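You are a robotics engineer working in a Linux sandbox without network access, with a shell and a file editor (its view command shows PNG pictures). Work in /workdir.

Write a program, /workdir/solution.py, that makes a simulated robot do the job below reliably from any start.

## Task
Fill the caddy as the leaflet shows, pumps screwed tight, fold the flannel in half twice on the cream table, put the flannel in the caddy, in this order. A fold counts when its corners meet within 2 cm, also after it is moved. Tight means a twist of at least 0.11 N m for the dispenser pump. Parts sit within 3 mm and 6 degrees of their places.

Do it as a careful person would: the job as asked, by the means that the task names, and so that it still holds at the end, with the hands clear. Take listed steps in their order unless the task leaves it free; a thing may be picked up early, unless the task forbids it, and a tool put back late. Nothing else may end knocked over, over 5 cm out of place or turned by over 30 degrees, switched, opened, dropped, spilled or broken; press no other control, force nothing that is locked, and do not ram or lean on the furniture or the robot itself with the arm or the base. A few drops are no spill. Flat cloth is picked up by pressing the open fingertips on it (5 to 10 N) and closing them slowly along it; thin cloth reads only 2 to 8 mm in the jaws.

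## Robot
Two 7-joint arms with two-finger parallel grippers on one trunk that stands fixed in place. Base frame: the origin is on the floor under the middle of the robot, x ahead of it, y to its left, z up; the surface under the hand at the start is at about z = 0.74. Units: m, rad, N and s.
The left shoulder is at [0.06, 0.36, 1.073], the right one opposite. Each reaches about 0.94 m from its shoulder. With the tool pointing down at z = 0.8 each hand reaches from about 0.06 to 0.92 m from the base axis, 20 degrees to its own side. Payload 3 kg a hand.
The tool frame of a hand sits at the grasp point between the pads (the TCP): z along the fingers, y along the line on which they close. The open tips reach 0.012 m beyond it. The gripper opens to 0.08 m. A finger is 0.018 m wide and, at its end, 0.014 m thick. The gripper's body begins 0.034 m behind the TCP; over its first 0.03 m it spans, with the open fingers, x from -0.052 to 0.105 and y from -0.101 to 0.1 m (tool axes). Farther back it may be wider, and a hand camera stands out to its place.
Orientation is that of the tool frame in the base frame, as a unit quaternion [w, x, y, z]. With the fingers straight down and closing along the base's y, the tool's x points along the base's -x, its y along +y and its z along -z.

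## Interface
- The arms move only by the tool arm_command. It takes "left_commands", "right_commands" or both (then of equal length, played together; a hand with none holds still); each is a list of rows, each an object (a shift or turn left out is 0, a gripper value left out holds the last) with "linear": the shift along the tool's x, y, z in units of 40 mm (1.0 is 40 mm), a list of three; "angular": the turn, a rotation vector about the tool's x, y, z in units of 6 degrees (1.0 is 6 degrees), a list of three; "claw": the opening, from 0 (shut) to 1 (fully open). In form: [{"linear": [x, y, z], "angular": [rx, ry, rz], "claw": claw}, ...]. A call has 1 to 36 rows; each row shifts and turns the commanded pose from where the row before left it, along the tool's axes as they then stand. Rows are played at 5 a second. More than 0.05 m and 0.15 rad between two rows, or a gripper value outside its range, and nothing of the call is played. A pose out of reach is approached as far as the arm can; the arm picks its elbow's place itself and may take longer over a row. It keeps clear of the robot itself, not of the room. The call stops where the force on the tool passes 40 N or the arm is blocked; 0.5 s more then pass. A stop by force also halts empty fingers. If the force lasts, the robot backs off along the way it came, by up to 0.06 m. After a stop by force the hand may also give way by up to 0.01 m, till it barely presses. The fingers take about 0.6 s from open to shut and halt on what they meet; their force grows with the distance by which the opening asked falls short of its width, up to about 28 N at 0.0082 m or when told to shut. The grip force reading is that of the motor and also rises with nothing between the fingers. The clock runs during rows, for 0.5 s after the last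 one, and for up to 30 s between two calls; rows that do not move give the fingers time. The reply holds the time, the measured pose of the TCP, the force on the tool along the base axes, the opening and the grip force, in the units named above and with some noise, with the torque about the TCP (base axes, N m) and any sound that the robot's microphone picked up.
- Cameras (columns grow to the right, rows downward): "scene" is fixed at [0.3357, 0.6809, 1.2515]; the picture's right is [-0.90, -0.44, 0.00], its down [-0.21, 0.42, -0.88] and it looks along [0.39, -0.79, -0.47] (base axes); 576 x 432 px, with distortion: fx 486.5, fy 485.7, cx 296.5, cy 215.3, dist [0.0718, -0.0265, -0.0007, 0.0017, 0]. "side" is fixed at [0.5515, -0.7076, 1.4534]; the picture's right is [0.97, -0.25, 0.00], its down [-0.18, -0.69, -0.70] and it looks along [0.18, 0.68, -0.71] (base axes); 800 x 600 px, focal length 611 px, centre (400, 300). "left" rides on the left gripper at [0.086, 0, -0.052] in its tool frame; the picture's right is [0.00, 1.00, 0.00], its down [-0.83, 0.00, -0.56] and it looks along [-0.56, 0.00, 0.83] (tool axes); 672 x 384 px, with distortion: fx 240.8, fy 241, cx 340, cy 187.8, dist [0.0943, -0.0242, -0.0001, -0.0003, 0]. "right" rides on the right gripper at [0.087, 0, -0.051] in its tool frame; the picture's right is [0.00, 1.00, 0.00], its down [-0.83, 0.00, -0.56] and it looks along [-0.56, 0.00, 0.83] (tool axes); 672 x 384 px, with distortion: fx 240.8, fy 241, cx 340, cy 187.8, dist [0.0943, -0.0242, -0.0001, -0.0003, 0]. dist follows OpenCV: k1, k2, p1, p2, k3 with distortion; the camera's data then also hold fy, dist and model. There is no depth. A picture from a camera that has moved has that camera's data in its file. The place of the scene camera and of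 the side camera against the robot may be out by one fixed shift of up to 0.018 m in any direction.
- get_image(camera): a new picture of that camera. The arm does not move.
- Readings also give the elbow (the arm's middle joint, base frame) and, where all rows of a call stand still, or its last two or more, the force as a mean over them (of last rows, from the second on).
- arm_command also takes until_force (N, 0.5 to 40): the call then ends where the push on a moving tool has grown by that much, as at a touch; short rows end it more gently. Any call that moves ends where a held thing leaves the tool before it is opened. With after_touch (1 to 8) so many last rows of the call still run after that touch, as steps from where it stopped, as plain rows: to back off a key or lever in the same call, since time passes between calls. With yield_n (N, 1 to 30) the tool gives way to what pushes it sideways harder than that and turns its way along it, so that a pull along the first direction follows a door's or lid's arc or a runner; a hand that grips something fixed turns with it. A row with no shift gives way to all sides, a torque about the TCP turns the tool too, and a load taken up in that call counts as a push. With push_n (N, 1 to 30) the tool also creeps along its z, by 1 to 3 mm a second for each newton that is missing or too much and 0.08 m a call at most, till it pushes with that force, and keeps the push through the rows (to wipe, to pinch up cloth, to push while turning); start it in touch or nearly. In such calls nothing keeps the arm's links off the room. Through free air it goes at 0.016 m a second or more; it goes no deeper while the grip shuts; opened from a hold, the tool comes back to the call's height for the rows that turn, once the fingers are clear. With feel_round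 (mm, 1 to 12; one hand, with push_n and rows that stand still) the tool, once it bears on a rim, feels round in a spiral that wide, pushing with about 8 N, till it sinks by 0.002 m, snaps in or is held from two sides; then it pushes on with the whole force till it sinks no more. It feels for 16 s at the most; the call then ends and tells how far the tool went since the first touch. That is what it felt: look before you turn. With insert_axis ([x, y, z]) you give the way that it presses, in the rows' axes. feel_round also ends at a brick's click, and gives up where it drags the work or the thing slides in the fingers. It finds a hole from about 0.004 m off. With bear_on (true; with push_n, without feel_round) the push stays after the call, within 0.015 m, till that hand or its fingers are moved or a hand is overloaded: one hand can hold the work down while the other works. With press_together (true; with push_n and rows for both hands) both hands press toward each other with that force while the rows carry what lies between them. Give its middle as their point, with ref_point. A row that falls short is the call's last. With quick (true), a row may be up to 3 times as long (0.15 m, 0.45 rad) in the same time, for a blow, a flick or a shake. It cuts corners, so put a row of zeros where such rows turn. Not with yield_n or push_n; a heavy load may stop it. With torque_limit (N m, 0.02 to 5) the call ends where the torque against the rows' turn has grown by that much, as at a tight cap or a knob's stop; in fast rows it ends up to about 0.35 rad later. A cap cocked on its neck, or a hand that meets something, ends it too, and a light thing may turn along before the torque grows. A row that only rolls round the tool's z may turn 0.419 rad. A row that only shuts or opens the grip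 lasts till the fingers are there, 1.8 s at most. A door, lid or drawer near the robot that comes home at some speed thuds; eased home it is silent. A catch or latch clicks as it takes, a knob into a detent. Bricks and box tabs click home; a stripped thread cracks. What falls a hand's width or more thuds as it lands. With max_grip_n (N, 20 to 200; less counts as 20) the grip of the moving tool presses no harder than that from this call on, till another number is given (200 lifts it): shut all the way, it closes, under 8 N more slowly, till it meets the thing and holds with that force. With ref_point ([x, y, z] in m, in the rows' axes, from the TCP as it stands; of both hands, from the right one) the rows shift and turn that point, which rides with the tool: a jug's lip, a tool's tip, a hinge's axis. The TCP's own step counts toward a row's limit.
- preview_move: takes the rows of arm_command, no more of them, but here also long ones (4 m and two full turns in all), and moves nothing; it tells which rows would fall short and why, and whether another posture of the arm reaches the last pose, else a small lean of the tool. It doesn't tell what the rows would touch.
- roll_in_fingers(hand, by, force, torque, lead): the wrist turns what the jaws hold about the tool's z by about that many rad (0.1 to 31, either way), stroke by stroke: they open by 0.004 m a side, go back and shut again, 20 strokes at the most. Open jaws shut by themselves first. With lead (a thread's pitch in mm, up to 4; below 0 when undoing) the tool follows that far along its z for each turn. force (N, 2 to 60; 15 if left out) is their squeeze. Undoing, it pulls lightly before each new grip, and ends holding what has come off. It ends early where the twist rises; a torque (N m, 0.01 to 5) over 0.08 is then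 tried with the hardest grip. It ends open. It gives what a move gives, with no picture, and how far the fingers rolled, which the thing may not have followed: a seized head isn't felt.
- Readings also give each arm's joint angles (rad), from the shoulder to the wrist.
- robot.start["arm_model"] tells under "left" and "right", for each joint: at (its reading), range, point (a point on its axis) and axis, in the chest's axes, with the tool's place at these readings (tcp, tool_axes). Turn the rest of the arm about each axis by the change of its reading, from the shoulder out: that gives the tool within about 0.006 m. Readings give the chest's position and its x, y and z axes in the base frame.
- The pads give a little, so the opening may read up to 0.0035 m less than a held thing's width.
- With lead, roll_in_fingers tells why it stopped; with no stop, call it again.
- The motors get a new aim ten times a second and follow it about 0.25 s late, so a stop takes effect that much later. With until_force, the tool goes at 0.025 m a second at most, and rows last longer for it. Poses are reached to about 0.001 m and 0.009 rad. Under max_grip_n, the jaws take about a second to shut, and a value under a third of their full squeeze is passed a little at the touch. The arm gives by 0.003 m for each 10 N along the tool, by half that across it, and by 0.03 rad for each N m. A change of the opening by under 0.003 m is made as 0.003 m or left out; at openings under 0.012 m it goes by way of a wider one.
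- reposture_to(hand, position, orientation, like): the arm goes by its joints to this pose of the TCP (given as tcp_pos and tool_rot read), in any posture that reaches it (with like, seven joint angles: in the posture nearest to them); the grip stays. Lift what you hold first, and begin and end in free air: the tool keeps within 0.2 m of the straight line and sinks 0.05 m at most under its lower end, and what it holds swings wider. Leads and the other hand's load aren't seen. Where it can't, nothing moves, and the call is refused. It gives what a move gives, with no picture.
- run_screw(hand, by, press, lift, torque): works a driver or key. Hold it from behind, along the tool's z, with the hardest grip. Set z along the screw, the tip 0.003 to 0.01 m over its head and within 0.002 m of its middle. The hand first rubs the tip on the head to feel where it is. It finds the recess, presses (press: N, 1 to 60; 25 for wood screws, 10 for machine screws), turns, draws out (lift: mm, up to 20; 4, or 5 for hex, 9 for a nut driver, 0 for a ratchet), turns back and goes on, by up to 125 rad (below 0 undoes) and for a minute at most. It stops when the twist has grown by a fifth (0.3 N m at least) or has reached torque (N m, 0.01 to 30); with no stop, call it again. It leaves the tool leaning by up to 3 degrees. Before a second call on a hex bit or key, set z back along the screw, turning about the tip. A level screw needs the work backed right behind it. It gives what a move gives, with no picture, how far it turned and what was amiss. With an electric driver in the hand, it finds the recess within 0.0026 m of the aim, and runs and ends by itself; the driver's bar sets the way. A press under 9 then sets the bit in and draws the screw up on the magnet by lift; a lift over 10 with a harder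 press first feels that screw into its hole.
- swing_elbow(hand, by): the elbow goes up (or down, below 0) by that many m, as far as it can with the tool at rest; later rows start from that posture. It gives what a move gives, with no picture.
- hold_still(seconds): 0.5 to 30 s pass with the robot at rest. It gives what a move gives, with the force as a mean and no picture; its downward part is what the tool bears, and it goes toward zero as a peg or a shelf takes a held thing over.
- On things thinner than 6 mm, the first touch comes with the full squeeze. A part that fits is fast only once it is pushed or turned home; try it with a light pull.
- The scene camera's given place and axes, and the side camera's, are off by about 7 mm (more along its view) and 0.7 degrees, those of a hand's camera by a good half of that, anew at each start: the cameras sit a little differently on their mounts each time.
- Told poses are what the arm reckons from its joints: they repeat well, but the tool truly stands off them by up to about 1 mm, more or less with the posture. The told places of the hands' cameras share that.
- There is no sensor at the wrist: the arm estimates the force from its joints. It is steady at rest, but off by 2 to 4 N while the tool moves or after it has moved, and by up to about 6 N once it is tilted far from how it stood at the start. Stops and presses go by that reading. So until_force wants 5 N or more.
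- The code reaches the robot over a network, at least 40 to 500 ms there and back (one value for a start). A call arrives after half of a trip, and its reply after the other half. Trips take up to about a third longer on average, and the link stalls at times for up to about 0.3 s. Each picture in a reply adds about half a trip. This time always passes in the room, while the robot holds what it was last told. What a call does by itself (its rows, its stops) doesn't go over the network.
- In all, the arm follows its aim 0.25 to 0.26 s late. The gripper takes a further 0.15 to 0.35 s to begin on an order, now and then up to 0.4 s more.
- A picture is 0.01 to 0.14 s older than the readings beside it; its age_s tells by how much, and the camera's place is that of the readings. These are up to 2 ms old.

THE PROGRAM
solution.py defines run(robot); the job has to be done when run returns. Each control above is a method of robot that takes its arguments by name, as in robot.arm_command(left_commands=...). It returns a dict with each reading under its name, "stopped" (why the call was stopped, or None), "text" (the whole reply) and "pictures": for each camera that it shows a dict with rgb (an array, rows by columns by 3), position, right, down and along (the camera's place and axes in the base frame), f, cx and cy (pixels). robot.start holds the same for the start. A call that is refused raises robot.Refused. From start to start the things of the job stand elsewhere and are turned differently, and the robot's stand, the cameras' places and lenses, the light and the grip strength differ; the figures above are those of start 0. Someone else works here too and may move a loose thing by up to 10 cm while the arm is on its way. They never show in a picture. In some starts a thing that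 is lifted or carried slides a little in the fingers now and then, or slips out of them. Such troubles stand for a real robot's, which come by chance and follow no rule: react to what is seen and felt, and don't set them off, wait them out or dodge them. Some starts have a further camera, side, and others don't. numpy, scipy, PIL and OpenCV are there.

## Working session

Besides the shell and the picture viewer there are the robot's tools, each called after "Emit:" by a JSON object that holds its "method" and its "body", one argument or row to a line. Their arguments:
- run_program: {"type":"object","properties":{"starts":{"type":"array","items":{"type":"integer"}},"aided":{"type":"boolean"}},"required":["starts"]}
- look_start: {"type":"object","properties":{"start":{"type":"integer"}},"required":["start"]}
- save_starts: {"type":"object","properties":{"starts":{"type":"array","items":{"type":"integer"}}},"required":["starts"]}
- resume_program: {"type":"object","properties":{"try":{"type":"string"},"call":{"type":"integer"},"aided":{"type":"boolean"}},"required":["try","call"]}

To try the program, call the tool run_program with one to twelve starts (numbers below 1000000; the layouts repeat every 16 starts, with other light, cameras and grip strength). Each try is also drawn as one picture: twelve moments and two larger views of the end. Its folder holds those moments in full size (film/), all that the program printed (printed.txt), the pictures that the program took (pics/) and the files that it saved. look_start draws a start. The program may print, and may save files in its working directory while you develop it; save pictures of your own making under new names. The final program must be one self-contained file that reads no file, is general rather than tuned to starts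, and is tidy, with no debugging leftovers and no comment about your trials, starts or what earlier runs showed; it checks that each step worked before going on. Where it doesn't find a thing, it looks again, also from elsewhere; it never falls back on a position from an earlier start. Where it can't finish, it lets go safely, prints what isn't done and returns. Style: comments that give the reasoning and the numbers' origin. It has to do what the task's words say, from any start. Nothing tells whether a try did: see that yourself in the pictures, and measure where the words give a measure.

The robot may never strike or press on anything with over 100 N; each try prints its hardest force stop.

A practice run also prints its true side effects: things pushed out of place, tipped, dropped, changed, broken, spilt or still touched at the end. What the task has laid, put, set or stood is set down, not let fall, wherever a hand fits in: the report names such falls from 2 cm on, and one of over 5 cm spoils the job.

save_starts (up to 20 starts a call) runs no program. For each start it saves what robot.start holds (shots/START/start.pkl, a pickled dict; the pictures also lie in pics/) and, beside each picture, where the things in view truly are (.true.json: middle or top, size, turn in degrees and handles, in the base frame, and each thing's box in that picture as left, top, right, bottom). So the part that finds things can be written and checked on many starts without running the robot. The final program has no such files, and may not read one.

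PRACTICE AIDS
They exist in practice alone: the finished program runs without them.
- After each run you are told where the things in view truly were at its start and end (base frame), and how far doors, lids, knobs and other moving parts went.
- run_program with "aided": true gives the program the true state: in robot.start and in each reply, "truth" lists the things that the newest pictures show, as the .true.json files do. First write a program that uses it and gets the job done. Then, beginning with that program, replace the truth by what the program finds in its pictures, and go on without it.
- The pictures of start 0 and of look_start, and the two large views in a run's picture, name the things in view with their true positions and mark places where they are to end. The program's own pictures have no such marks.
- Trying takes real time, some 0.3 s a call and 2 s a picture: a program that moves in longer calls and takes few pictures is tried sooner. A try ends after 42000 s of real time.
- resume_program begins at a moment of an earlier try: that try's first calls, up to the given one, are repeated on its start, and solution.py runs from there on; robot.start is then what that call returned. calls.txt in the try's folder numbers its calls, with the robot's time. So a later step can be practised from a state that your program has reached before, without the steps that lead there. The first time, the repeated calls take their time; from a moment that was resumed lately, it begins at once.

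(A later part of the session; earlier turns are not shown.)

```bash
cd /workdir; cat src/50_motion.py src/90_run.py; cat dev/spy.py dev/r3.py dev/e18.py
```

```text
# ---------------------------------------------------------------------------------------------
# Moving the arms
# ---------------------------------------------------------------------------------------------
WIDE = 0.08                          # the gripper's full opening
TIP = 0.012                          # how far the fingertips reach beyond the TCP
ROW_SHIFT, ROW_TURN = 0.048, 8.0     # just under a row's limits of 0.05 m and 0.15 rad
EYE, EYE_AXIS = np.array([0.086, 0.0, -0.052]), unit([-0.56, 0.0, 0.83])
EYE_TILT = 34.0                      # the angle between the camera's axis and the fingers
# The hand above the fingers: its slim body, the box on its back and the camera on its stalk.
HAND_BODY = np.vstack([shell([-0.032, -0.103, -0.09], [0.032, 0.103, -0.034]),
                       shell([-0.052, -0.045, -0.11], [-0.032, 0.045, -0.05]),
                       shell([0.04, -0.02, -0.09], [0.106, 0.02, -0.034])])
CRUISE = TABLE + 0.15                # over all that stands on the table: a fitted pump is 0.135 high


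@functools.lru_cache(maxsize=32)
def gripper(opening):
    """Points all over the hand, in the tool's frame. Above the pads the fingers splay outward."""
    y = opening / 2
    finger = np.vstack([shell([-0.009, y, -0.012], [0.009, y + 0.015, TIP]),
                        shell([-0.012, y + 0.005, -0.034], [0.012, y + 0.026, -0.012])])
    return np.vstack([finger, finger * [1, -1, 1], HAND_BODY])


def viewpoint(target, yaw, tilt, distance, roll=0.0):
    """The hand's pose that has its camera look at the target along `yaw`, `tilt` off the vertical."""
    R = tool(yaw, tilt - EYE_TILT)
    sight = R @ EYE_AXIS
    R = rotation(sight * math.radians(roll)) @ R
    return Pose(target - distance * sight - R @ EYE, R)


class Hand:
    """One arm with its gripper and camera, as last read."""

    def __init__(self, arms, name):
        self.arms, self.name = arms, name
        start = arms.robot.start
        self.shoulder = np.add(start['chest position'], start['arm_model'][name]['point'][1])
        self.mount, self.cream = np.zeros(6), None
        self.read(start)

    def read(self, reply):
        w, x, y, z = reply[self.name + '_tool_rot']
        self.pose = Pose(reply[self.name + '_tcp_pos'], Rotation.from_quat([x, y, z, w]).as_matrix())
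        self.aim = self.pose
        self.width = reply[self.name + '_grip_width']
        self.force = np.array(reply[self.name + '_contact_force'])

    def outward(self, p):
        return heading(np.subtract(p[:2], self.shoulder[:2]))

    def stretch(self, pose):
        """From shoulder to wrist. By arm_model the wrist is 0.207 behind the TCP and 0.088 aside."""
        z = pose.R[:, 2]
        arm = pose.p - 0.207 * z - self.shoulder
        return math.hypot(arm @ z, np.linalg.norm(arm - (arm @ z) * z) - 0.088)

    def twist(self, pose):
        """The hand's yaw against the arm, which is what the last joint has to give."""
        z = pose.R[:, 2]
        upright = rotation(np.cross(z, -UP) / np.sinc(math.acos(np.clip(-z[2], -1, 1)) / math.pi)) @ pose.R
        return wrap(heading(-upright[:, 0]) - self.outward(pose.p))

    def reaches(self, pose):
        # The elbow's stop leaves 0.70 m to the wrist. The last joint gives 119 degrees toward the
        # arm's own side and 209 the other way.
        inward = self.twist(pose) * -np.sign(self.shoulder[1])
        return self.stretch(pose) < 0.697 and -113 < inward < 150

    def leaning(self, p, yaw, toward=None, least=0.0):
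        """The pose at p with the least lean that is within the arm's reach."""
        toward = self.outward(p) if toward is None else toward
        for lean in np.arange(least, 60.0, 2.0):
            pose = Pose(p, tool(yaw, lean, toward))
            if self.stretch(pose) < 0.695:
                break
        return pose

    def move(self, *poses, **options):
        return self.arms.move({self: poses}, **options)

    def route(self, start, end):
        """The poses that lead from one to the other; a wide turn must go the way the wrist can."""
        twists = self.twist(start), self.twist(end)
        middle = (start.p + end.p) / 2
        turn = [self.leaning(middle, self.outward(middle) + np.mean(twists))]
        return turn * int(np.ptp(twists) > 140) + [end]

    def overhead(self, pose):
        """The pose raised till the whole hand is at cruising height, as near as the arm reaches."""
        pose = pose.shifted(UP * max(0.0, CRUISE - pose.points(gripper(WIDE))[:, 2].min()))
        while self.stretch(pose) > 0.695:
            pose = pose.shifted(at(towards(self.outward(pose.p)) * -0.003, 0.0))
        return pose

    def travel(self, pose, opening=WIDE):
        """Go up, across and down to a pose with the empty hand; the fingers move only once it is up."""
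        up, over = self.overhead(self.pose), self.overhead(pose)
        if dist(up.p, self.pose.p) > 0.002:
            self.arms.insist(self.move(up))
        self.arms.insist(self.move(*self.route(up, over), pose, opening=opening, settle=1))

    def grip(self, opening):
        self.arms.grip([self], opening)

    def look(self):
        picture = self.arms.robot.get_image(camera=self.name)['pictures'][self.name]
        shot = Shot(picture, self.pose, self.width, self.mount, self.cream)
        self.cream = shot.cream if self.cream is None else self.cream
        return shot


class Arms:
    """Turns poses into rows of arm_command and keeps the readings."""

    def __init__(self, robot):
        self.robot, self.stopped = robot, None
        self.left, self.right = self.hands = Hand(self, 'left'), Hand(self, 'right')

    def call(self, control, **arguments):
        reply = getattr(self.robot, control)(**arguments)
        self.stopped = reply.get('stopped')
        for hand in self.hands:
            hand.read(reply)
        return reply

    def play(self, paths, openings, pressing=False, **options):
        """Play one pose and one opening (or None) a row for each hand. Tells whether they arrived.

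        Rows count from the commanded pose. In free air that is the measured one; a hand that
        is `pressing` stands off it by what the arm gives, so its aim is remembered.
        """
        for first in range(0, len(openings), 36):
            commands = {}
            for hand, path in paths.items():
                rows, before = [], hand.aim
                for pose, opening in zip(path[first:first + 36], openings[first:first + 36]):
                    row = {'linear': (before.local(pose.p) / 0.04).tolist(),
                           'angular': (rotvec(before.R.T @ pose.R) / math.radians(6)).tolist()}
                    rows.append(row if opening is None else {**row, 'claw': float(np.clip(opening / WIDE, 0, 1))})
                    before = pose
                commands[hand.name + '_commands'] = rows
            ends = {hand: path[:first + 36][-1] for hand, path in paths.items()}
            self.call('arm_command', **commands, **options)
            if self.stopped or any(dist(hand.pose.p, end.p) > 0.009 or hand.pose.angle_to(end) > 5
                                   for hand, end in ends.items()):
                return False
            for hand, end in ends.items():
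                hand.aim = end if pressing else hand.pose
        return True

    def move(self, routes, speed=0.24, turn=ROW_TURN, opening=None, settle=0, **options):
        """Go straight from pose to pose, all hands in step."""
        paths = {hand: [hand.aim] for hand in routes}
        for stage in zip(*routes.values()):
            legs = [(hand, path[-1], pose) for (hand, path), pose in zip(paths.items(), stage)]
            count = math.ceil(max(max(dist(a.p, b.p) / min(speed / 5, ROW_SHIFT), a.angle_to(b) / turn, 1e-6)
                                  for _, a, b in legs))
            for hand, a, b in legs:
                paths[hand] += [a.between(b, k / count) for k in range(1, count + 1)]
        paths = {hand: path[1:] + path[-1:] * settle for hand, path in paths.items()}
        return self.play(paths, [opening] * len(next(iter(paths.values()))), **options)

    def insist(self, arrived):
        if not arrived:
            raise Trouble(self.stopped or 'an arm fell short of its aim')

    def grip(self, hands, opening):
        aims = [hand.aim for hand in hands]
        self.play({hand: [hand.aim] for hand in hands}, [opening])
        if not self.stopped:
            for hand, aim in zip(hands, aims):
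                hand.aim = aim


# ---------------------------------------------------------------------------------------------
# The job
# ---------------------------------------------------------------------------------------------
def run(robot):
    arms = Arms(robot)
    scene = Scene(arms.right)
    filling, folding = Filling(arms, scene), Folding(arms, scene)
    stowing = Stowing(folding)

    def look_round():
        folding.keep_clear(folding.overview())
        scene.calibrate()
        scene.survey()
        scene.calibrate_by_caddy(arms.left)

    # The leaflet's order: the soap, both bottles, both pumps. The far pump goes first, so that the
    # near one isn't in the hand's way.
    rigid = [('find the things', look_round)]
    rigid += [(f'put the {part.body.name} in its pocket', functools.partial(filling.put_in, part))
              for part in (scene.soap, scene.wash, scene.lotion)]
    rigid += [(f'screw a pump onto the {bottle.body.name}', functools.partial(filling.fit_pump, bottle))
              for bottle in (scene.lotion, scene.wash)]
    steps = [(name, step, filling.recover, filling.set_back, 7) for name, step in rigid]
    steps += [('make room beside the caddy', filling.make_room, filling.recover, filling.set_back, 4),
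              ('fold the flannel twice', folding.fold, folding.put_down, folding.put_down, 7),
              ('slide the caddy back', filling.put_back, filling.recover, filling.set_back, 4),
              ('lay the flannel in the caddy', stowing.stow, folding.put_down, folding.put_down, 4),
              ('see it lie neatly there', stowing.check_in_tray, folding.put_down, folding.put_down, 1)]

    for done, (_, step, recover, let_go, tries) in enumerate(steps):
        try:
            retried(step, recover, tries)
        except (Trouble, robot.Refused) as trouble:
            print(f'Stopped: {trouble}. Not done:', '; '.join(name for name, *_ in steps[done:]))
            with contextlib.suppress(Trouble, robot.Refused):
                let_go()
            break
    for hand in arms.hands:
        with contextlib.suppress(Trouble, robot.Refused):
            hand.travel(REST[hand.name])
# ---- dev harness: logs calls, saves pictures, keeps truth
import pickle, time, traceback
_log=open('log.txt','w')
np.set_printoptions(precision=4,suppress=True,linewidth=200)
def log(*a,**k): print(*a,file=_log,flush=True,**k)
class Spy:
    def __init__(s,robot):
        s.r=robot; s.start=robot.start; s.Refused=robot.Refused; s.last=dict(robot.start); s.truth=robot.start.get('truth'); s.n=0; s.tag=None; s.k=0; s.calls=open('rows.txt','w')
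    def __getattr__(s,name):
        f=getattr(s.r,name)
        def g(**kw):
            s.k+=1
            try: rep=f(**kw)
            except s.Refused as e: log('REFUSED',name,str(e)[:200]); raise
            s.last.update({k:v for k,v in rep.items() if k!='pictures'})
            if rep.get('truth'): s.truth=rep['truth']
            if name=='get_image':
                cam=kw['camera']; d=dict(rep['pictures'][cam]); d['readings']={k:v for k,v in s.last.items() if k not in('text','arm_model','pictures')}; d['cam']=cam
                d['rgb']=np.asarray(d['rgb']).astype(np.uint8); s.n+=1
                tag=s.tag or '%03d'%s.n; s.tag=None
                pickle.dump(d,open(f'shot_{tag}.pkl','wb')); log(f'#{s.k} shot',tag,cam)
            elif name!='preview_move':
                l=s.last; ex=[x for x in rep['text'].split('\n') if x and not x.startswith(('left_','right_','chest','time','truth','stops so far')) and 'joints allow' not in x]
                hs=[h for h in('left','right') if h+'_commands' in kw or kw.get('hand')==h]
                print(f"#{s.k} t={l['time']:.1f} {name[:4]}",*[f"{h[0]}{len(kw.get(h+'_commands',[]))} p={l[h+'_tcp_pos']} F={l[h+'_contact_force']} w={l[h+'_grip_width']} g={l[h+'_gripper_force']} j={l[h+'_joint angles']}" for h in hs],' '.join(ex)[:300],file=s.calls,flush=True)
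                if ex: log(f"#{s.k} t={l['time']:.1f}",' '.join(ex)[:170])
            return rep
        return g
    def things(s):
        t=s.truth or []
        return t['things'] if isinstance(t,dict) and 'things' in t else t
    def thing(s,name): return [t for t in s.things() if t['name']==name and 'centre' in t]
    def cloth(s,tag=''):
        t=s.thing('flannel')
        if t:
            if tag: log(tag,'cloth',t[0]['own_corners'],'open',t[0]['lies_open'],'top',t[0]['top_z'],f"#{s.k} t={s.last['time']}")
            return np.array(t[0]['own_corners'])
def start_number():
    import os
    try: return int(os.getcwd().split('start')[-1].split('_')[0])
    except ValueError: return 0
# ---- instrumented full run
NAMES={'caddy':'caddy','soap':'soap bar','hand wash':'hand wash bottle','hand lotion':'hand lotion bottle','pump holder':'pump holder','pump':'dispenser pump'}
def err(thing,pose=None):
    pose=pose or thing.pose; b=thing.body
    if pose is None: return b.name+' None'
    c=pose.points([0,-0.007,-0.0095] if b is PUMP else [0,0,b.corners[:,2].max()/2]); ts=S.thing(NAMES[b.name])
    if not ts: return b.name+' at %s y%.0f'%(c.round(3),pose.yaw)
    t=min(ts,key=lambda t:dist(t['centre'],c)); e=(c-np.array(t['centre']))*1000
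    return '%s e=%.1f,%.1f,%.1f y%.1f tilt %s/%.1f'%(b.name,*e,wrap(pose.yaw-t['yaw'],b.symmetry),t.get('tilt'),math.degrees(math.acos(min(1,pose.R[2,2]))))
def now(): return '#%d t=%.0f'%(S.k,S.last['time'])
def spy_on(cls,name,after,before=None):
    f=getattr(cls,name)
    def g(self,*a,**k):
        if before: before(self,*a,**k)
        try: r=f(self,*a,**k)
        except Trouble as e:
            if not getattr(e,'told',0): log('  !',name,e,now()); e.told=1
            raise
        after(self,r,*a,**k); return r
    g.__name__=name; setattr(cls,name,g)
def gaps(c): return np.round(sorted(np.linalg.norm((c[i]-c[j])[:2])*1000 for i in range(4) for j in range(i))).astype(int).tolist()
SUMMARY=[]
def cloth_note(tag,o=None):
    c=S.cloth(tag)
    if tag=='over2' and c is not None: SUMMARY[:]=[gaps(c)[-1]]
    log(tag,now(),'gaps',c is not None and gaps(c),o and ('sides',o.sides,'area %.4f'%o.area,'folds',folds_in(o),o.middle)); return c
def instrument():
    f0=align
    def al(body,pose,shots,others=(),frame=None,ways=ON_TABLE,**k):
        p,q=f0(body,pose,shots,others,frame,ways,**k); al.all.append(round(q,2))
        if 'mount' in k: log('  mount q%.2f'%q,k['mount'])
        return p,q
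    al.all=[]; globals()['align']=al
    spy_on(Scene,'best_fit',lambda s,r,t,st,sh,*a: log('  fit',r,sorted(al.all)[-3:],t.pose is not None and ('a%.2f '%agreement(t.body,t.pose,sh,s.known(t))+err(t))),lambda *a:al.all.clear())
    spy_on(Scene,'survey',lambda s,r: log('survey',*[err(t) for t in s.things],now(),sep='\n  '))
    spy_on(Scene,'calibrate_by_caddy',lambda s,r,h: pickle.dump({'right':s.hand.mount,'left':h.mount},open('mounts.pkl','wb')))
    spy_on(Filling,'refit_in_hand',lambda s,r,sh,any_way: log('  jaws',al.all,s.was,'->',err(s.carried.thing)),lambda s,sh,any_way:(al.all.clear(),setattr(s,'was',err(s.carried.thing))))
    spy_on(Filling,'move_to',lambda s,r,t,*a: log('moved',t.body.name,now()),lambda s,t,r,*a: log('move',t.body.name,'cost %.0f w %.3f op %.3f pick'%(r.cost,r.width,r.opening),(t.pose@r.held.inverse()).p,round(s.hand.twist(t.pose@r.held.inverse())),round(tilt_of(t.pose@r.held.inverse())),'put',round(s.hand.twist(r.goal@r.held.inverse())),round(tilt_of(r.goal@r.held.inverse())),now()))
    spy_on(Filling,'slide',lambda s,r,g,P: log('slid',r,'grip',g.p,round(g.yaw),round(tilt_of(g)),'miss',(s.scene.caddy.pose.xy-P[-1].xy).round(3),round(s.scene.caddy.pose.yaw-P[-1].yaw),'to',P[-1].xy,round(P[-1].yaw),now()))
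    spy_on(Filling,'descend',lambda s,r,p,f: log('  descend',r,'dz %.1f'%(1000*(s.hand.pose.p[2]-p.p[2])),'w',s.hand.width,s.hand.force,now()))
    spy_on(Filling,'screw',lambda s,r,*a,**k: log('screw',r,s.hand.pose.p,now()))
    for n in('put_in','fit_pump','make_room','put_back','recover'): spy_on(Filling,n,lambda s,r,*a,n=n: log('DONE',n,*[x.body.name for x in a],now()))
    spy_on(Filling,'seen_down',lambda s,r,p,b: log('pump end',r,err(p),err(b),'spout %.0f'%wrap(p.pose.yaw-s.scene.caddy.pose.yaw),[t for t in S.thing('dispenser pump') if dist(t['centre'],p.middle)<0.04]))
    spy_on(Filling,'drag',lambda s,r,t: log('dragged',r,t.body.name,now()))
    spy_on(Filling,'straddle',lambda s,r,p,b: log('straddled',now()))
    spy_on(Folding,'overview',lambda s,r: cloth_note('over%d'%s.folds,r))
    for n in('drag_out','lay_anew','spread','first_fold','second_fold','put_down'): spy_on(Folding,n,lambda s,r,*a,n=n: log('DONE',n,now()))
    spy_on(Folding,'pinch',lambda s,r,sp,l: log('  pinched',l,[h.width for h in sp],now()))
    for n in('slide_to_brink','clamp','back_off','stow'): spy_on(Stowing,n,lambda s,r,*a,n=n: log('DONE',n,*[x for x in a if type(x) is int],s.right.width,now()))
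    def ne(o,i,f=near_edge): r=f(o,i); log('  near edge',r); S.cloth('  edge'); return r
    globals()['near_edge']=ne
    spy_on(Stowing,'check_in_tray',lambda s,r: SUMMARY.append((lambda c:c is not None and gaps(c)[-1])(cloth_note('end'))))
    def lc(*a,f=lower_corner): r=f(*a); log('  lower corner',r); S.cloth('  '); return r
    globals()['lower_corner']=lc
_run=run
def run(robot):
    global S
    S=Spy(robot); t0=time.time(); instrument(); k=start_number()
    try: _run(S)
    except Exception as e: log(traceback.format_exc()); print('EXC',str(e)[:80])
    print(SUMMARY,round(time.time()-t0),S.last['time'])
# ---- cloth trials: face grip, carry on the table
import os
ORDER=None
def gaps(c): return np.round(sorted(np.linalg.norm((c[i]-c[j])[:2])*1000 for i in range(4) for j in range(i))).astype(int).tolist()
def look(h,tag): S.tag=tag; return h.look()
def state(F,tag):
    global ORDER
    S.tag=tag; o=F.overview(); c=S.cloth(tag)
    if ORDER is None: ORDER=list(np.argsort(-c[:,2]))
    c=c[ORDER]; m=c[:,:2].mean(0)-o.middle; a=o.yaw+90*round((heading(m)+135-o.yaw)/90)
    q=(c[:,:2]-c[3,:2])@yawed(a)[:2,:2]*1000
    log('STATE',tag,np.round(q[:3]).astype(int).tolist(),'z',np.round((c[:3,2]-c[3,2])*1000).astype(int).tolist(),'gap',gaps(c)[-1],'yaw %.0f'%wrap(a),'sides',o.sides.round(3),o.middle.round(3),'t',S.last['time'])
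    return o,wrap(a),gaps(c)[-1]
def lc(*a,f=lower_corner): r=f(*a); log('  lower corner',r); S.cloth('  '); return r
lower_corner=lc
def ne(o,i,f=near_edge): r=f(o,i); log('  near edge',r); S.cloth('  edge'); return r
near_edge=ne
VAR=[dict(grip=g,rel=r) for g,r in((45,38),(30,30),(20,20),(45,20),(30,12),(20,3))]
STARTS=[0,4,5,16,20,21,32,36,37,48,52,53]
def run(robot):
    globals()['S']=Spy(robot); A=Arms(S); sc=Scene(A.right); F=Folding(A,sc); W=Stowing(F); t0=time.time(); k=STARTS.index(start_number()); out=[]
    try:
        F.keep_clear(F.overview()); sc.calibrate(); sc.calibrate_by_caddy(A.left); pickle.dump({h.name:h.mount for h in A.hands},open('mounts.pkl','wb')); sc.heaps=[]
        f2=F.second_fold; F.second_fold=lambda o:(S.cloth('fold1'),f2(o))
        retried(F.fold,F.put_down,2); o,yaw,g=state(F,'fold'); out.append(g)
        c0=W.carry; op=F.open_up
        def carry(p,**kw):
            if len(p)==3 and kw.get('speed')==0.1: look(A.right,tag+'p'); log('  pinched',A.right.width); S.cloth('  up')
            c0(p,**kw)
        def open_up(w): look(A.right,tag+'l'); S.cloth('  laid'); op(w)
        W.carry=carry; F.open_up=open_up
        for i in range(3):
            kw=VAR[(k+i*(1+k//6))%len(VAR)]; log('CARRY',kw); tag='t%d'%i
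            def take(): W.slide_to_brink(o if not take.n else F.overview()); take.n=1; S.tag=tag+'c'; W.clamp(kw['grip'])
            take.n=0; retried(take,F.put_down,2)
            way=laying(np.array([0.70,0.08]),TABLE,0,kw['rel']); way[-1]=way[-1].shifted(UP*max(0,kw['rel']-30)*0.001)
            W.lay(way); A.right.travel(REST['right'])
            o,yaw,g=state(F,'t%d_x'%i); out.append(g)
            if g>26: break
    except Exception as e: log(traceback.format_exc()); print('EXC',str(e)[:80])
    print(out,round(time.time()-t0),S.last['time'])
```

```bash
cd /workdir; cat /tmp/t10.py /tmp/t11.py /tmp/t5.py /tmp/v5.py /tmp/v3.py /tmp/v2.py; cat dev/simcloth.py; cat /tmp/ed1.py; cat src/60_scene.py
```

```text
from off import *
import re
for d in runs(sys.argv[1]):
    L=open(d+'/log.txt').read()
    C=lambda t:[np.array(eval(m)) for m in re.findall(r'^'+t+r' cloth (\[\[.*\]\])',L,re.M)]
    if not C('over2'): print(d,'none'); continue
    f=C('over2')[-1]; o=np.argsort(-f[:,2]); f=f[o]; a=C('over1')[-1][o]
    F=lambda c,yaw=0:' '.join('%4d%4d'%tuple(x) for x in np.round((c[:3,:2]-c[3,:2])@yawed(yaw)[:2,:2]*1000))
    s='%3s L%4d%4d R%4d%4d |'%(d[23:],*np.round((a[1]-a[0])[:2]*1000),*np.round((a[2]-a[3])[:2]*1000))+F(f)
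    e=C('  edge'); ne=re.findall(r'near edge \[(.*)\]',L)
    s+=' | brink'+F(e[-1][o])+' x%s c3x %.3f'%(ne[-1].split()[0][:5],e[-1][o][3,0])
    t=[x for x in pickle.load(open(sorted(glob.glob(d+'/shot_*'))[-1],'rb'))['readings']['truth'] if x['name']=='caddy'][0]
    s+=' | end'+F(C('end')[-1][o],t['yaw']+90)+' '+' '.join(re.findall(r'DONE clamp (\d+ \S+)',L))
    print(s)
from off import *
import re
for b in sys.argv[1:]:
  for d in runs(b):
    if not os.path.exists(d+'/log.txt'): continue
    L=open(d+'/log.txt').read()
    m=re.findall(r'lower corner \[(.*)\]\n\s+cloth (\[\[.*\]\])',L)
    a=re.findall(r'^(?:over1|fold1) cloth (\[\[.*\]\])',L,re.M)
    if len(m)<5 or not a: continue
    a=np.array(eval(a[-1])); m=m[-5:-1]; s=''
    for (p,c) in m[2:]:
        p=np.array(p.split(),float); c=np.array(eval(c)); low=np.argsort(c[:,2])[:2]; i=low[np.argmin(np.linalg.norm(c[low,:2]-p,axis=1))]
        j=[k for k in range(4) if k not in low]; j=j[np.argmin(np.linalg.norm(c[j,:2]-p,axis=1))]
        s+=' | err%3d%3d held%4d%4d z%3d  Bmv%3d%3d end%4d%4d'%(*np.round((p-c[i,:2])*1000),*np.round((c[j]-c[i])*1000),*np.round((a[i]-c[i])[:2]*1000),*np.round((a[j]-a[i])[:2]*1000))
    print(b,d[23:].rjust(3),s,re.findall(r'pinched 1 (\[.*\])',L)[-1:])
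from off import *
import re
for d in runs(sys.argv[1]):
    L=open(d+'/log.txt').read()
    C=lambda t:[np.array(eval(m)) for m in re.findall(r'^'+t+r' cloth (\[\[.*\]\])',L,re.M)]
    if not C('fold'): print(d,'none'); continue
    f=C('fold')[-1]; o=np.argsort(-f[:,2]); f=f[o]; a=C('fold1')[-1][o]
    s='%3s %s L%4d%4d R%4d%4d yaw%3d |'%(d[23:],(re.findall('SLACK (.*)',L)+[''])[0].ljust(5),*np.round((a[1]-a[0])[:2]*1000),*np.round((a[2]-a[3])[:2]*1000),round(heading(a[0]-a[3])-90))
    lc=np.array(re.findall(r'lower corner \[(.*)\]',L)[-1].split(),float); s+=' seen%4d%4d c3mv%3d%3d'%(*np.round((lc-a[3,:2])*1000),*np.round((f[3]-a[3])[:2]*1000))
    for m,dep in zip(re.findall(r'STATE \S+ (\[\[.*\]\]) z',L),['']+re.findall(r"'depth': 0.0(\d)",L)): s+=' ||'+dep+' '.join('%4d%4d'%tuple(x) for x in eval(m))
    print(s)
from off import *
ims=[];lab=[]
for d in runs(sys.argv[1]):
    f=sorted(glob.glob(d+'/shot_[0-9]*'))[-1]; s=load(f); im=bgr(s); m=blobs(s.mask('pink'),400)[0]; c=np.argwhere(m).mean(0).astype(int); r=105
    c=np.clip(c,r,np.array(im.shape[:2])-r); ims.append(im[c[0]-r:c[0]+r,c[1]-r:c[1]+r]); lab.append(d[23:])
save(ims,4,400,lab)
from off import *
import re
ims=[];lab=[]
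for spec in sys.argv[1:]:
    d=f'/workdir/runs/{spec.split(":")[0]}_start{spec.split(":")[1]}'
    L=open(d+'/log.txt').read(); i=L.rindex('fold1 cloth')
    before=re.findall(r'shot (\S+)',L[:i])[-1:]; after=re.findall(r'shot (\S+)',L[i:])[:3]
    for t in before+after:
        im=bgr(load(f'{d}/shot_{t}.pkl'))[:,100:580]; ims.append(im); lab.append(spec+' '+t)
save(ims,4,440,lab)
from off import *
ims=[];lab=[]
for spec in sys.argv[2:]:
    k,tags=spec.split(':')
    for t in tags.split(','):
        f=f'/workdir/runs/{sys.argv[1]}_start{k}/shot_{t}.pkl'
        if not os.path.exists(f): continue
        ims.append(bgr(load(f))[:,100:580]); lab.append(f'{k} {t}')
save(ims,4,400,lab)
from sim import *
import off
d='/workdir/runs/011_start%s/'%sys.argv[1]; M=pickle.load(open(d+'mounts.pkl','rb'))
seq=iter('heap heap heap brought a0hl a0hr spread0 bhl bhr halfl halfr nearl nearr fold1 chl arc2 fold2 fold2 brink end'.split())
def look(h):
    t=next(seq)
    if t=='brink': return load('/workdir/runs/033_start0/shot_t1c.pkl',pickle.load(open('/workdir/runs/033_start0/mounts.pkl','rb'))['right'])
    s=load(d+f'shot_{t}.pkl',M[h.name]); assert s.raw['cam']==h.name,t
    print(t,'pose diff',(h.pose.p-s.hand.p)*1000,round(h.pose.angle_to(s.hand),1)); return s
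Hand.look=look
k=int(sys.argv[1])%16; st=Stub(k); A=st.A=Arms(st); sc=st.sc=Scene(A.right); st.sliding=True; st.w=0.007
sc.caddy.pose=layout(k)[0]; sc.lotion.pose=sc.caddy.pose@Pose.standing(POCKET_X,POCKET_Y,0,FLOOR); sc.load=[sc.lotion]
F=Folding(A,sc); F.keep_clear(F.overview()); print(sc.room(np.array([[0.77,0.28,0.76]])),sc.room(np.array([[0.77,0.0,0.76]])))
W=Stowing(F); F.fold(); W.stow(); W.check_in_tray(); print(st.notes,st.s['time'])
import re
def sub(f,a,b,n=1):
    s=open('/workdir/src/'+f).read(); assert s.count(a)>=1,(f,a); assert n!=1 or s.count(a)==1,(f,a,s.count(a)); open('/workdir/src/'+f,'w').write(s.replace(a,b))
def cut(f,a,b,new):
    s=open('/workdir/src/'+f).read(); i=s.index(a); j=s.index(b,i) if b else len(s); open('/workdir/src/'+f,'w').write(s[:i]+new+s[j:])
# ---------------------------------------------------------------------------------------------
# Keeping track of the caddy and its parts
# ---------------------------------------------------------------------------------------------
# Spots to look at when a thing's place is unknown; together they cover what the right hand reaches.
SEARCH = [(0.66, -0.08), (0.66, -0.27), (0.66, -0.46), (0.82, -0.25), (0.8, -0.48), (0.78, 0.05)]
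LEAFLET_X = 0.95      # the leaflet, printed in the parts' colours, stands farther off than this
ON_END, ON_SIDE, ON_FACE = np.eye(3), rotation([0, math.pi / 2, 0]), rotation([math.pi / 2, 0, 0])
# How each may rest on a flat top. A fallen pump rolls on its collar till the spout touches.
ATTITUDES = {SOAP: (ON_END, ON_SIDE, ON_FACE), WASH: (ON_END, ON_SIDE), LOTION: (ON_END, ON_SIDE), HOLDER: (ON_END,),
             PUMP: (ON_SIDE @ yawed(27), ON_SIDE @ yawed(153))}
REST = {'left': Pose([0.5, 0.36, 1.03], tool()), 'right': Pose([0.5, -0.33, 1.03], tool(30))}


def upside_down(body):
    return Pose(UP * body.size[2], ON_FACE @ ON_FACE)


class Scene:
    """The rigid things, as last seen by the right hand's camera."""

    def __init__(self, hand):
        self.hand = hand
        self.things = [Thing(body) for body in (CADDY, SOAP, WASH, LOTION, HOLDER, PUMP, PUMP)]
        self.caddy, self.soap, self.wash, self.lotion, self.holder, *self.pumps = self.things
        self.home = None        # where the caddy stood before the robot moved it
        self.load = []          # what has been put in the caddy
        self.heaps = []         # the flannel, as something to keep clear of

    def known(self, *but):
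        return [thing for thing in self.things if thing.pose is not None and thing not in but]

    def loose(self):
        return self.known(*self.load)

    def riders(self):
        """The caddy and all that stands in it."""
        return [thing for thing in self.known() if self.caddy.under(thing.middle)]

    def shift_caddy(self, pose):
        shift = pose @ self.caddy.pose.inverse()
        for thing in self.riders():
            thing.pose = pose if thing is self.caddy else shift @ thing.pose

    def room(self, points, *but):
        """How near these points come to the table or to a thing on it."""
        middle = points.mean(0)
        return min([points[:, 2].min() - TABLE] + [thing.gap(points) for thing in self.known(*but) + self.heaps
                                                   if dist(middle[:2], thing.middle[:2]) < 0.35])

    def view(self, xy, yaw, distance=0.3):
        """Look at a spot from 30 degrees off the vertical: from straight above, gloss hides colours."""
        for tilt in range(30, 60, 5):
            pose = self.hand.overhead(viewpoint(at(xy, TABLE + 0.04), self.hand.outward(xy) + yaw, tilt, distance))
            if dist(pose.points(EYE)[:2], xy) < (distance + 0.03) * math.sin(math.radians(tilt)):
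                break
        self.hand.travel(pose)
        return self.hand.look()

    def best_fit(self, thing, starts, shots, freedoms=(ON_TABLE,)):
        """Take the best of the poses to which these starts lead, if edges and colour bear it out."""
        others, best = self.known(thing), (0.0, None)
        for start, ways in itertools.product(starts, freedoms):
            pose, share = align(thing.body, start, shots, others, ways=ways)
            colour = agreement(thing.body, pose, shots, others)
            # A fit that is free to tilt always does a little better, so it has to do clearly better.
            score = share + colour - 0.15 * (ways == ANY_WAY)
            # Gloss may hide most of the colour of a thing whose edges show just where it is known to be.
            expected = thing.pose is not None and dist(thing.middle, pose.points(thing.body.middle)) < 0.008
            if (share > 0.5 and colour > 0.4 or expected and share > 0.75 and colour > 0.0) and score > best[0]:
                best = score, pose
        thing.pose = best[1] or thing.pose
        return best[1] is not None

    def confirm(self, thing, shots):
        """Whether the thing is still about where it was; its pose is refined."""
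        return self.best_fit(thing, [thing.pose], shots)

    def spot(self, thing, shots):
        """Search these pictures for the thing. A part seen before may have fallen and lean on something."""
        body, others = thing.body, self.known(thing)
        starts = [thing.pose] * (thing.pose is not None)
        freedoms = (ON_TABLE, ANY_WAY) if starts and body.grips and thing not in self.load else (ON_TABLE,)
        for shot in shots:
            if body is CADDY:
                starts.append(spot_caddy(shot, others)[0])
                continue
            free = shot.mask(body.colour) & shot.table_mask(0.03 if body is not HOLDER else 0.0)
            for other in others:
                if other.body.colour == body.colour:
                    free &= ~grown(shot.outline(other.pose.points(other.body.coloured)), 3)
            for blob in blobs(grown(free, 1), 120)[:3]:
                starts += [pose for pose in self.guess(shot, body, blob) if pose.p[0] < LEAFLET_X]
        return self.best_fit(thing, starts, shots, freedoms)

    def guess(self, shot, body, blob):
        """How the body may rest where this blob shows: on the table, in the caddy; a pump in a hole too."""
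        in_caddy = self.caddy.under(shot.on_level(np.argwhere(blob).mean(0)[::-1], TABLE + RIM))
        found = guesses(shot, body, blob, ATTITUDES[body], TABLE + FLOOR * in_caddy)
        for collar in (HOLDER.size[2], FLOOR + LOOSE) if body is PUMP else ():
            found += guesses(shot, body, blob, [ON_END], TABLE + collar - TUBE)
        return found

    def locate(self, thing):
        """Find the thing in two pictures from different sides: where it was, else anywhere."""
        for xy in ([] if thing.pose is None else [thing.middle[:2]]) + SEARCH:
            for _ in range(2):
                if not self.spot(thing, [self.view(xy, yaw) for yaw in (-35, 35)]):
                    break
                if dist(thing.middle[:2], xy) < 0.12:
                    if thing in (self.wash, self.lotion) and not thing.upright:
                        self.find_neck(thing)
                    return
                xy = thing.middle[:2]
        raise Trouble(f'the {thing.body.name} was not found')

    def find_neck(self, bottle):
        """A lying bottle's edges fit both ways round; a look across it shows which end has the neck."""
        body, xy = bottle.body, bottle.middle[:2]
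        shot = self.view(xy, wrap(heading(bottle.pose.R[:, 2]) + 90 - self.hand.outward(xy), 180))
        neck = Body('neck', body.colour, body.prisms[1:])
        bottle.pose = max(bottle.pose, bottle.pose @ upside_down(body),
                          key=lambda pose: agreement(neck, pose, [shot], self.known(bottle)))

    def relocate(self, thing):
        """Locate a thing anew. What stands in the caddy has moved with it."""
        before = thing.pose
        self.locate(thing)
        if thing is self.caddy:
            thing.pose, seen = before, thing.pose
            self.shift_caddy(seen)

    def missing(self, shot):
        """The things in whose place this picture shows bare table."""
        return [thing for thing in self.known() if agreement(thing.body, thing.pose, [shot], self.known(thing)) < -0.3]

    def calibrate(self):
        """Find the caddy and, from three sides of it, how the hand's camera truly sits on its mount."""
        hand, caddy = self.hand, self.caddy
        for xy in sorted(SEARCH, reverse=True):
            start, share = spot_caddy(self.view(xy, 0), [])
            if share > 0.3:
                shots = []
                for yaw in (70, 0, -70):
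                    hand.travel(viewpoint(start.points(CADDY.middle), yaw, 30, 0.28))
                    shots.append(hand.look())
                for pose in (start, start.turned(180)):
                    caddy.pose, share = align(CADDY, pose, shots, mount=hand.mount, reaches=(12, 8, 5, 3, 2.5, 2.5))
                    if share > 0.75:
                        self.home = caddy.pose
                        return
        raise Trouble('the caddy was not found')

    def survey(self):
        """Find all the parts: first along the table's near edge, then each one that is missing."""
        for xy in SEARCH[:3]:
            shots = [self.view(xy, yaw) for yaw in (-35, 35)]
            for thing in self.things:
                if thing.pose is None and self.spot(thing, shots) and dist(thing.middle[:2], xy) > 0.14:
                    thing.pose = None
        for thing in self.things:
            if thing.pose is None:
                self.locate(thing)

    def calibrate_by_caddy(self, hand):
        """The other camera's mount, from the caddy, whose place is known by now."""
        for _ in range(3):
            self.hand.travel(Pose([0.45, -0.5, 1.05], tool()))
            shots = []
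            for roll in (45, 0, -45):
                hand.travel(hand.overhead(viewpoint(self.caddy.middle, -50, 50, 0.44, roll)))
                shots.append(hand.look())
            hand.travel(REST[hand.name])
            if align(CADDY, self.caddy.pose, shots, self.known(self.caddy), ways=(), mount=hand.mount,
                     reaches=(9, 6, 4, 2.5, 2.5))[1] > 0.6:
                return
            hand.mount[:] = 0.0
            self.locate(self.caddy)
        raise Trouble('the two cameras do not agree on the caddy')
```

```bash
cd /workdir; ./py /tmp/t10.py 034; ./py /tmp/t11.py 034 033; ./py /tmp/t5.py 033; grep -h -A12 "CARRY" runs/033_start4/log.txt | head -50
```

```text
124 L  -2 -24 R   9  -3 |  -2  -6    0  -3    8  -6 | brink  -6  -6   -5  -4    5  -6 x0.523 c3x 0.532 | end   9 -11   12  -9   17 -11 20 0.0088
125 L  -9 -23 R   9  -4 |   8   3   -8   3    8  -6 | brink   2   3  -14   2    4  -6 x0.525 c3x 0.537 | end  15  -2   10  -5   24 -11 12 0.0091
126 L  -3 -30 R  15  -7 |   1  -7    3  -3   14 -10 | brink  -4  -8   -1  -4   10 -11 x0.524 c3x 0.531 | end   9 -14   17 -11   29 -17 20 0.0088
127 L  -1 -22 R   5  -5 |  -5   2   -6   6    3  -5 | brink -12   2  -13   5   -2  -6 x0.520 c3x 0.535 | end   8  -4    7  -3   14 -11 8 0.0095
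128 L   3 -23 R  10  -5 |  -1   2    3   5    9  -6 | brink  -9   1   -5   5    3  -6 x0.521 c3x 0.531 | end   8  -3   15   1   15 -10 20 0.0096
129 L   1 -20 R   5  -4 |   0   3    0   0    3  -4 | brink  -5   1   -3  -2    1  -5 x0.523 c3x 0.529 | end   4   1   10  -5    7  -6 20 0.009
130 L -11 -26 R   6  -3 |   6   9  -14   9    6  -5 | brink  -1   8  -19   7    2  -6 x0.523 c3x 0.539 | end  13   0    0   1   21 -10 20 0.0086
131 L  -2 -22 R   7  -6 |  -1  -1   -4   3    5  -7 | brink  -8  -1  -10   3    0  -8 x0.523 c3x 0.532 | end   9  -5    8  -3   18 -14 20 0.0091
134 L   1 -23 R  10  -3 |  -2   4    1   5    9  -6 | brink  -9   3   -6   3    4  -7 x0.520 c3x 0.533 | end  18 -11   20 -12   29 -23 20 0.009
136 L  -3 -23 R   4  -1 |   0  -1   -2   4    4  -5 | brink  -8   0   -9   4   -1  -5 x0.522 c3x 0.531 | end   7  -1    6   2    7  -6 20 0.01
137 L  -4 -28 R  10  -6 |  -5   8    3   5    9  -8 | brink -11   6   -3   4    6  -8 x0.518 c3x 0.533 | end  19   2   32  -3   30 -13 20 0.0083
138 L  -4 -21 R   3  -2 |  12  10   -2   0    2  -4 | brink   2  11  -10   0   -2  -4 x0.519 c3x 0.531 | end  13  11    6  -3    7  -6 20 0.0095
034 124  | err -4 -3 held  49 -22 z 25  Bmv  0  1 end  -2 -24 | err  0 -1 held  39  -3 z 25  Bmv -9  0 end   9  -3 ['[0.0041, 0.0041]']
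034 125  | err  2  2 held  56 -21 z 25  Bmv  1  0 end  -9 -23 | err  1 -3 held  39  -5 z 25  Bmv -6 -1 end   9  -4 ['[0.0061, 0.0046]']
034 126  | err -5 -4 held  47 -25 z 26  Bmv  0  0 end  -3 -30 | err 11 -7 held  38  -6 z 24  Bmv -1  0 end  15  -7 ['[0.0041, 0.0043]']
034 127  | err -3 -2 held  50 -22 z 25  Bmv  1  1 end  -1 -22 | err -2  2 held  34  -4 z 25  Bmv -4 -1 end   5  -5 ['[0.0041, 0.0041]']
034 128  | err -1 -1 held  53 -23 z 26  Bmv  0  0 end   3 -23 | err  1 -2 held  38  -4 z 24  Bmv -8  0 end  10  -5 ['[0.0045, 0.0045]']
034 129  | err  0  0 held  54 -23 z 22  Bmv  0  0 end   1 -20 | err  0  0 held  41  -6 z 26  Bmv -5  0 end   5  -4 ['[0.0041, 0.0041]']
034 130  | err -4 -4 held  50 -25 z 18  Bmv -1  0 end -11 -26 | err  0 -1 held  43  -6 z 24  Bmv -5  0 end   6  -3 ['[0.0042, 0.0042]']
034 131  | err -5 -4 held  48 -23 z 26  Bmv  0  1 end  -2 -22 | err -1  2 held  40  -5 z 25  Bmv -4 -1 end   7  -6 ['[0.0042, 0.0042]']
034 134  | err -2  1 held  51 -23 z 27  Bmv  0  0 end   1 -23 | err -1  0 held  37  -5 z 24  Bmv -5 -1 end  10  -3 ['[0.0042, 0.0042]']
034 136  | err -2 -3 held  52 -25 z 24  Bmv  0  0 end  -3 -23 | err -1  3 held  38  -3 z 25  Bmv -3 -1 end   4  -1 ['[0.0044, 0.0044]']
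034 137  | err  0  0 held  58 -22 z 25  Bmv  1  0 end  -4 -28 | err  2 -7 held  44  -6 z 25  Bmv -6 -1 end  10  -6 ['[0.0041, 0.0058]']
034 138  | err -4 -3 held  49 -23 z 27  Bmv  1  1 end  -4 -21 | err -3  4 held  36  -6 z 26  Bmv -7  0 end   3  -2 ['[0.0042, 0.0042]']
033   0  | err -4  0 held  49 -20 z 24  Bmv  0  0 end  -8 -20 | err -1  1 held  36  -3 z 25  Bmv -2  0 end   2  -3 []
033   4  | err -2  0 held  51 -18 z 25  Bmv  0  1 end   0 -17 | err -1 -1 held  37  -1 z 24  Bmv -1 -1 end  -2   0 []
033   5  | err -1  2 held  52 -19 z 25  Bmv  0  1 end   0 -19 | err -2  0 held  37  -3 z 25  Bmv -2 -1 end  -2   0 []
033  16  | err -3 -2 held  50 -22 z 25  Bmv  0  0 end  -2 -21 | err -1  1 held  37  -2 z 26  Bmv -2  0 end   2   0 []
  0       L  -8 -20 R   2  -3 yaw -1 | seen   0  -1 c3mv -1  6 ||   1  -2   -7  -3    1  -4
  4       L   0 -17 R  -2   0 yaw  0 | seen   1  -3 c3mv  0  5 ||   0  -7    2 -21   -3  -1
  5       L   0 -19 R  -2   0 yaw -1 | seen  -1   0 c3mv -1  7 ||   0  -3    3 -16   -2  -1
 16       L  -2 -21 R   2   0 yaw  0 | seen  -1   5 c3mv -2  6 ||   0   1   -2  -3    2  -3
CARRY {'grip': 30, 'rel': 30}
  near edge [0.6111 0.031 ]
  edge cloth [[0.612, -0.002, 0.765], [0.614, -0.016, 0.753], [0.609, 0.004, 0.749], [0.612, 0.005, 0.743]] open 0.27 top 0.78 #79 t=133.7
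#87 shot t0c right
  near edge [0.5183 0.0516]
  edge cloth [[0.52, 0.016, 0.752], [0.525, 0.002, 0.743], [0.525, 0.022, 0.73], [0.53, 0.024, 0.725]] open 0.27 top 0.779 #87 t=150.5
#89 shot 027 left
#91 shot 028 left
  near edge [0.5189 0.0537]
  edge cloth [[0.52, 0.016, 0.752], [0.525, 0.002, 0.743], [0.525, 0.022, 0.73], [0.53, 0.024, 0.725]] open 0.27 top 0.779 #91 t=155.0
#99 shot t0c right
  near edge [0.5211 0.0504]
  edge cloth [[0.522, 0.013, 0.755], [0.527, -0.001, 0.746], [0.526, 0.019, 0.733], [0.531, 0.021, 0.727]] open 0.29 top 0.779 #99 t=170.1
--
CARRY {'grip': 20, 'rel': 20}
  near edge [0.6292 0.064 ]
  edge cloth [[0.626, 0.03, 0.762], [0.628, 0.013, 0.753], [0.626, 0.035, 0.749], [0.626, 0.032, 0.743]] open 0.28 top 0.779 #115 t=200.3
#123 shot t1c right
  near edge [0.5239 0.0531]
  edge cloth [[0.525, 0.017, 0.759], [0.529, 0.001, 0.749], [0.526, 0.021, 0.739], [0.527, 0.02, 0.732]] open 0.27 top 0.779 #123 t=217.6
#129 shot t1p right
  pinched 0.0104
  up cloth [[0.55, 0.018, 0.787], [0.54, 0.004, 0.779], [0.539, 0.024, 0.778], [0.533, 0.026, 0.77]] open 0.26 top 0.79 #129 t=228.9
#133 shot t1l right
  laid cloth [[0.661, 0.024, 0.804], [0.65, 0.009, 0.793], [0.651, 0.03, 0.792], [0.645, 0.032, 0.786]] open 0.24 top 0.804 #133 t=238.9
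#139 shot t1_x left
t1_x cloth [[0.627, 0.029, 0.765], [0.627, 0.011, 0.754], [0.626, 0.028, 0.749], [0.624, 0.029, 0.743]] open 0.28 top 0.781 #139 t=248.2
--
CARRY {'grip': 45, 'rel': 20}
  near edge [0.6267 0.0618]
  edge cloth [[0.627, 0.029, 0.765], [0.627, 0.011, 0.754], [0.626, 0.028, 0.749], [0.624, 0.029, 0.743]] open 0.28 top 0.781 #139 t=248.2
#147 shot t2c right
  near edge [0.5231 0.0527]
  edge cloth [[0.525, 0.018, 0.76], [0.528, 0.001, 0.751], [0.527, 0.017, 0.74], [0.526, 0.018, 0.731]] open 0.28 top 0.781 #147 t=265.6
#153 shot t2p right
  pinched 0.0106
  up cloth [[0.54, 0.02, 0.786], [0.536, 0.002, 0.776], [0.531, 0.019, 0.769], [0.527, 0.022, 0.764]] open 0.27 top 0.786 #153 t=275.4
#157 shot t2l right
  laid cloth [[0.665, 0.025, 0.804], [0.66, 0.007, 0.797], [0.652, 0.023, 0.793], [0.644, 0.028, 0.79]] open 0.24 top 0.804 #157 t=285.6
#163 shot t2_x left
t2_x cloth [[0.628, 0.026, 0.765], [0.63, 0.007, 0.754], [0.626, 0.023, 0.749], [0.615, 0.027, 0.743]] open 0.28 top 0.784 #163 t=294.9
```

```bash
cd /workdir; grep -n "^PINCHES\|^SLACK" src_0*/80_flannel.py; for b in 030 031 032; do echo $b; ./py /tmp/t5.py $b | cut -c1-100; done; ./py /tmp/t11.py 029 030 031 032 | cut -c1-125; ls dev
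```

```text
src_016/80_flannel.py:6:PINCHES = {1: (0.05, 0.009, 0.0035, 20), 2: (0.058, 0.009, 0.0065, 20), 4: (0.078, 0.011, 0.012, 9)}
src_017/80_flannel.py:6:PINCHES = {1: (0.05, 0.009, 0.0035, 20), 2: (0.058, 0.009, 0.0065, 20), 4: (0.078, 0.011, 0.012, 9)}
src_019/80_flannel.py:6:PINCHES = {1: (0.05, 0.009, 0.0035, 20), 2: (0.058, 0.009, 0.0065, 20), 4: (0.078, 0.011, 0.012, 9)}
src_020/80_flannel.py:6:PINCHES = {1: (0.05, 0.009, 0.0035, 20), 2: (0.058, 0.009, 0.0065, 20), 4: (0.078, 0.011, 0.012, 9)}
src_029/80_flannel.py:6:PINCHES = {1: (0.05, 0.009, 0.0035, 20), 2: (0.058, 0.009, 0.0065, 20), 4: (0.078, 0.011, 0.012, 9)}
src_029/80_flannel.py:13:SLACK = 0.019
src_034/80_flannel.py:6:PINCHES = {1: (0.05, 0.009, 0.0035), 2: (0.058, 0.009, 0.0065)}
src_034/80_flannel.py:13:SLACK = 0.019
030
/workdir/runs/030_start0 none
031
  0 V0    L  -2 -23 R   6  -1 yaw -2 | seen   0   0 c3mv  0  6 ||   5 -11    3  -8    5  -4
  4 V1    L   7 -20 R   6   3 yaw -1 | seen  -1   8 c3mv -1  8 ||   3  -2    8  -2    5   2
032
  0 V0    L  -1 -28 R   6  -1 yaw -2 | seen  -1   2 c3mv -2  7 ||   6  -5    9  -2    6  -2
  4 V1    L  -1 -28 R  10  -2 yaw  0 | seen   0   4 c3mv  0  7 ||   5  -4    7   1    8  -4
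  5 V2    L   5 -22 R   7  -2 yaw -2 | seen  -1   6 c3mv -1  8 ||   5  -7    9  -7    6  -5
 16 V3    L   6 -22 R   9  -4 yaw -1 | seen  -2   8 c3mv -1  8 ||   3  -1    9   0    8  -5
 20 V0    L   1 -23 R   8  -2 yaw -2 | seen   0   5 c3mv -1  8 ||   5  -7    7  -5    9  -8
 21 V1    L   5 -27 R   9   0 yaw -2 | seen   0   6 c3mv -1 10 ||   3  -6   11  -7    9  -3
 32 V2    L   1 -26 R  14  -6 yaw -2 | seen  -1   6 c3mv -1 10 ||  13   1    7  -5   13  -7
 36 V3    L   3 -21 R   5  -1 yaw -2 | seen   0   8 c3mv  0  8 ||   2  -5    5  -6    4  -2
 37 V0    L   6 -21 R   6   0 yaw -2 | seen   1   4 c3mv -1  8 ||   8 -10   16 -11    7  -4
 48 V1    L   5 -22 R   8   0 yaw -2 | seen   0   6 c3mv  0  7 ||   5  -1   10  -5    6  -1
 52 V2    L   2 -22 R   8  -1 yaw -1 | seen  -2   6 c3mv -1  8 ||   6  -3    9  -5    7  -5
 53 V3    L   1 -24 R  11  -2 yaw -2 | seen   1   5 c3mv -1  9 ||   5 -10    9  -7   11  -5
029   4  | err  1  1 held  59 -22 z 25  Bmv  1  0 end   7 -23 | err -1  0 held  52  -2 z 23  Bmv -8 -1 end   4   5 []
029   5  | err -3  1 held  60 -41 z 48  Bmv  0  0 end   7 -27 | err -1  0 held  46  -2 z 25  Bmv -2  0 end  10  -3 []
029  16  | err -2  0 held  57 -24 z 25  Bmv  0  0 end   3 -24 | err  0 -1 held  47  -6 z 28  Bmv -4 -1 end  11  -5 []
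029  20  | err -2 -1 held  58 -35 z 39  Bmv  0  0 end -12 -33 | err  0  0 held  44  -7 z 20  Bmv -4  0 end  -1  -3 []
029  21  | err -2  1 held  56 -25 z 25  Bmv  1  0 end  -2 -27 | err -2  1 held  50  -1 z 25  Bmv-11  1 end   1   2 []
029  32  | err -2 -1 held  58 -30 z 24  Bmv -1  0 end   4 -20 | err  1 -1 held  50  -4 z 21  Bmv -7  0 end   3  -2 []
029  36  | err -1  2 held  59 -30 z 45  Bmv  0  0 end   5 -22 | err  0  1 held  51  -2 z 24  Bmv -4  0 end   5  -5 []
029  37  | err  2  2 held  59 -25 z 22  Bmv  1  0 end   3 -27 | err -5  7 held  46   9 z 34  Bmv -9  0 end   3   5 []
029  48  | err -6 -4 held  51 -23 z 21  Bmv  1  1 end  -4 -28 | err -1 -1 held  49  -4 z 42  Bmv -6  0 end   7  -9 []
029  52  | err -4 -1 held  54 -31 z 27  Bmv  0  0 end   5 -15 | err -3  5 held  44  -2 z 23  Bmv -5  1 end   2   3 []
031   0  | err -3  0 held  55 -23 z 25  Bmv  0  0 end  -2 -23 | err -1  1 held  44  -5 z 25  Bmv -4 -1 end   6  -1 []
031   4  | err  0  1 held  60 -22 z 25  Bmv  0  0 end   7 -20 | err -2  1 held  39  -2 z 25  Bmv -2  0 end   6   3 []
032   0  | err -1  1 held  58 -24 z 24  Bmv  1  0 end  -1 -28 | err -1  1 held  48  -4 z 25  Bmv -2  0 end   6  -1 []
032   4  | err -3 -2 held  57 -22 z 24  Bmv  1  0 end  -1 -28 | err -2  1 held  43  -3 z 25  Bmv -3 -1 end  10  -2 []
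032   5  | err -1  1 held  59 -23 z 24  Bmv  0  0 end   5 -22 | err  0 -2 held  48  -7 z 25  Bmv -4 -1 end   7  -2 []
032  16  | err -2  0 held  58 -24 z 25  Bmv  0  0 end   6 -22 | err -1  0 held  44  -5 z 26  Bmv -5  0 end   9  -4 []
032  20  | err -2 -1 held  58 -24 z 24  Bmv  0  0 end   1 -23 | err -1  0 held  47  -5 z 23  Bmv -3  0 end   8  -2 []
032  21  | err  1  4 held  61 -23 z 25  Bmv  1  1 end   5 -27 | err -2  0 held  45  -4 z 25  Bmv -5 -1 end   9   0 []
032  32  | err -5 -3 held  53 -24 z 24  Bmv  0  1 end   1 -26 | err  0 -1 held  45  -4 z 26  Bmv -6 -1 end  14  -6 []
032  36  | err -2  0 held  59 -23 z 25  Bmv  0  0 end   3 -21 | err -2  3 held  44  -5 z 25  Bmv -3 -1 end   5  -1 []
032  37  | err  0  1 held  60 -21 z 24  Bmv  1  1 end   6 -21 | err -4  4 held  42  -4 z 26  Bmv -5 -1 end   6   0 []
032  48  | err  0  1 held  60 -22 z 25  Bmv  0  0 end   5 -22 | err -2  2 held  43  -2 z 26  Bmv -4  0 end   8   0 []
032  52  | err -4 -2 held  55 -22 z 25  Bmv  1  1 end   2 -22 | err -3  4 held  42  -4 z 24  Bmv -4 -1 end   8  -1 []
032  53  | err -4 -1 held  56 -24 z 20  Bmv -1  1 end   1 -24 | err  0  0 held  46  -5 z 25  Bmv -6  0 end  11  -2 []
cal.py
cam.py
e1.py
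e10.py
e11.py
e12.py
e13.py
e14.py
e15.py
e16.py
e17.py
e17a.py
e18.py
e2.py
e3.py
e4.py
e5.py
e6.py
e7.py
e8.py
e9.py
fake.py
lib0.py
mont.py
mounts.pkl
off.py
plan.py
pumpfit.py
r1.py
r2.py
r3.py
shrink.py
sim.py
simcloth.py
simfall.py
simrect.py
spy.py
tab.py
top.py
tops.py
```

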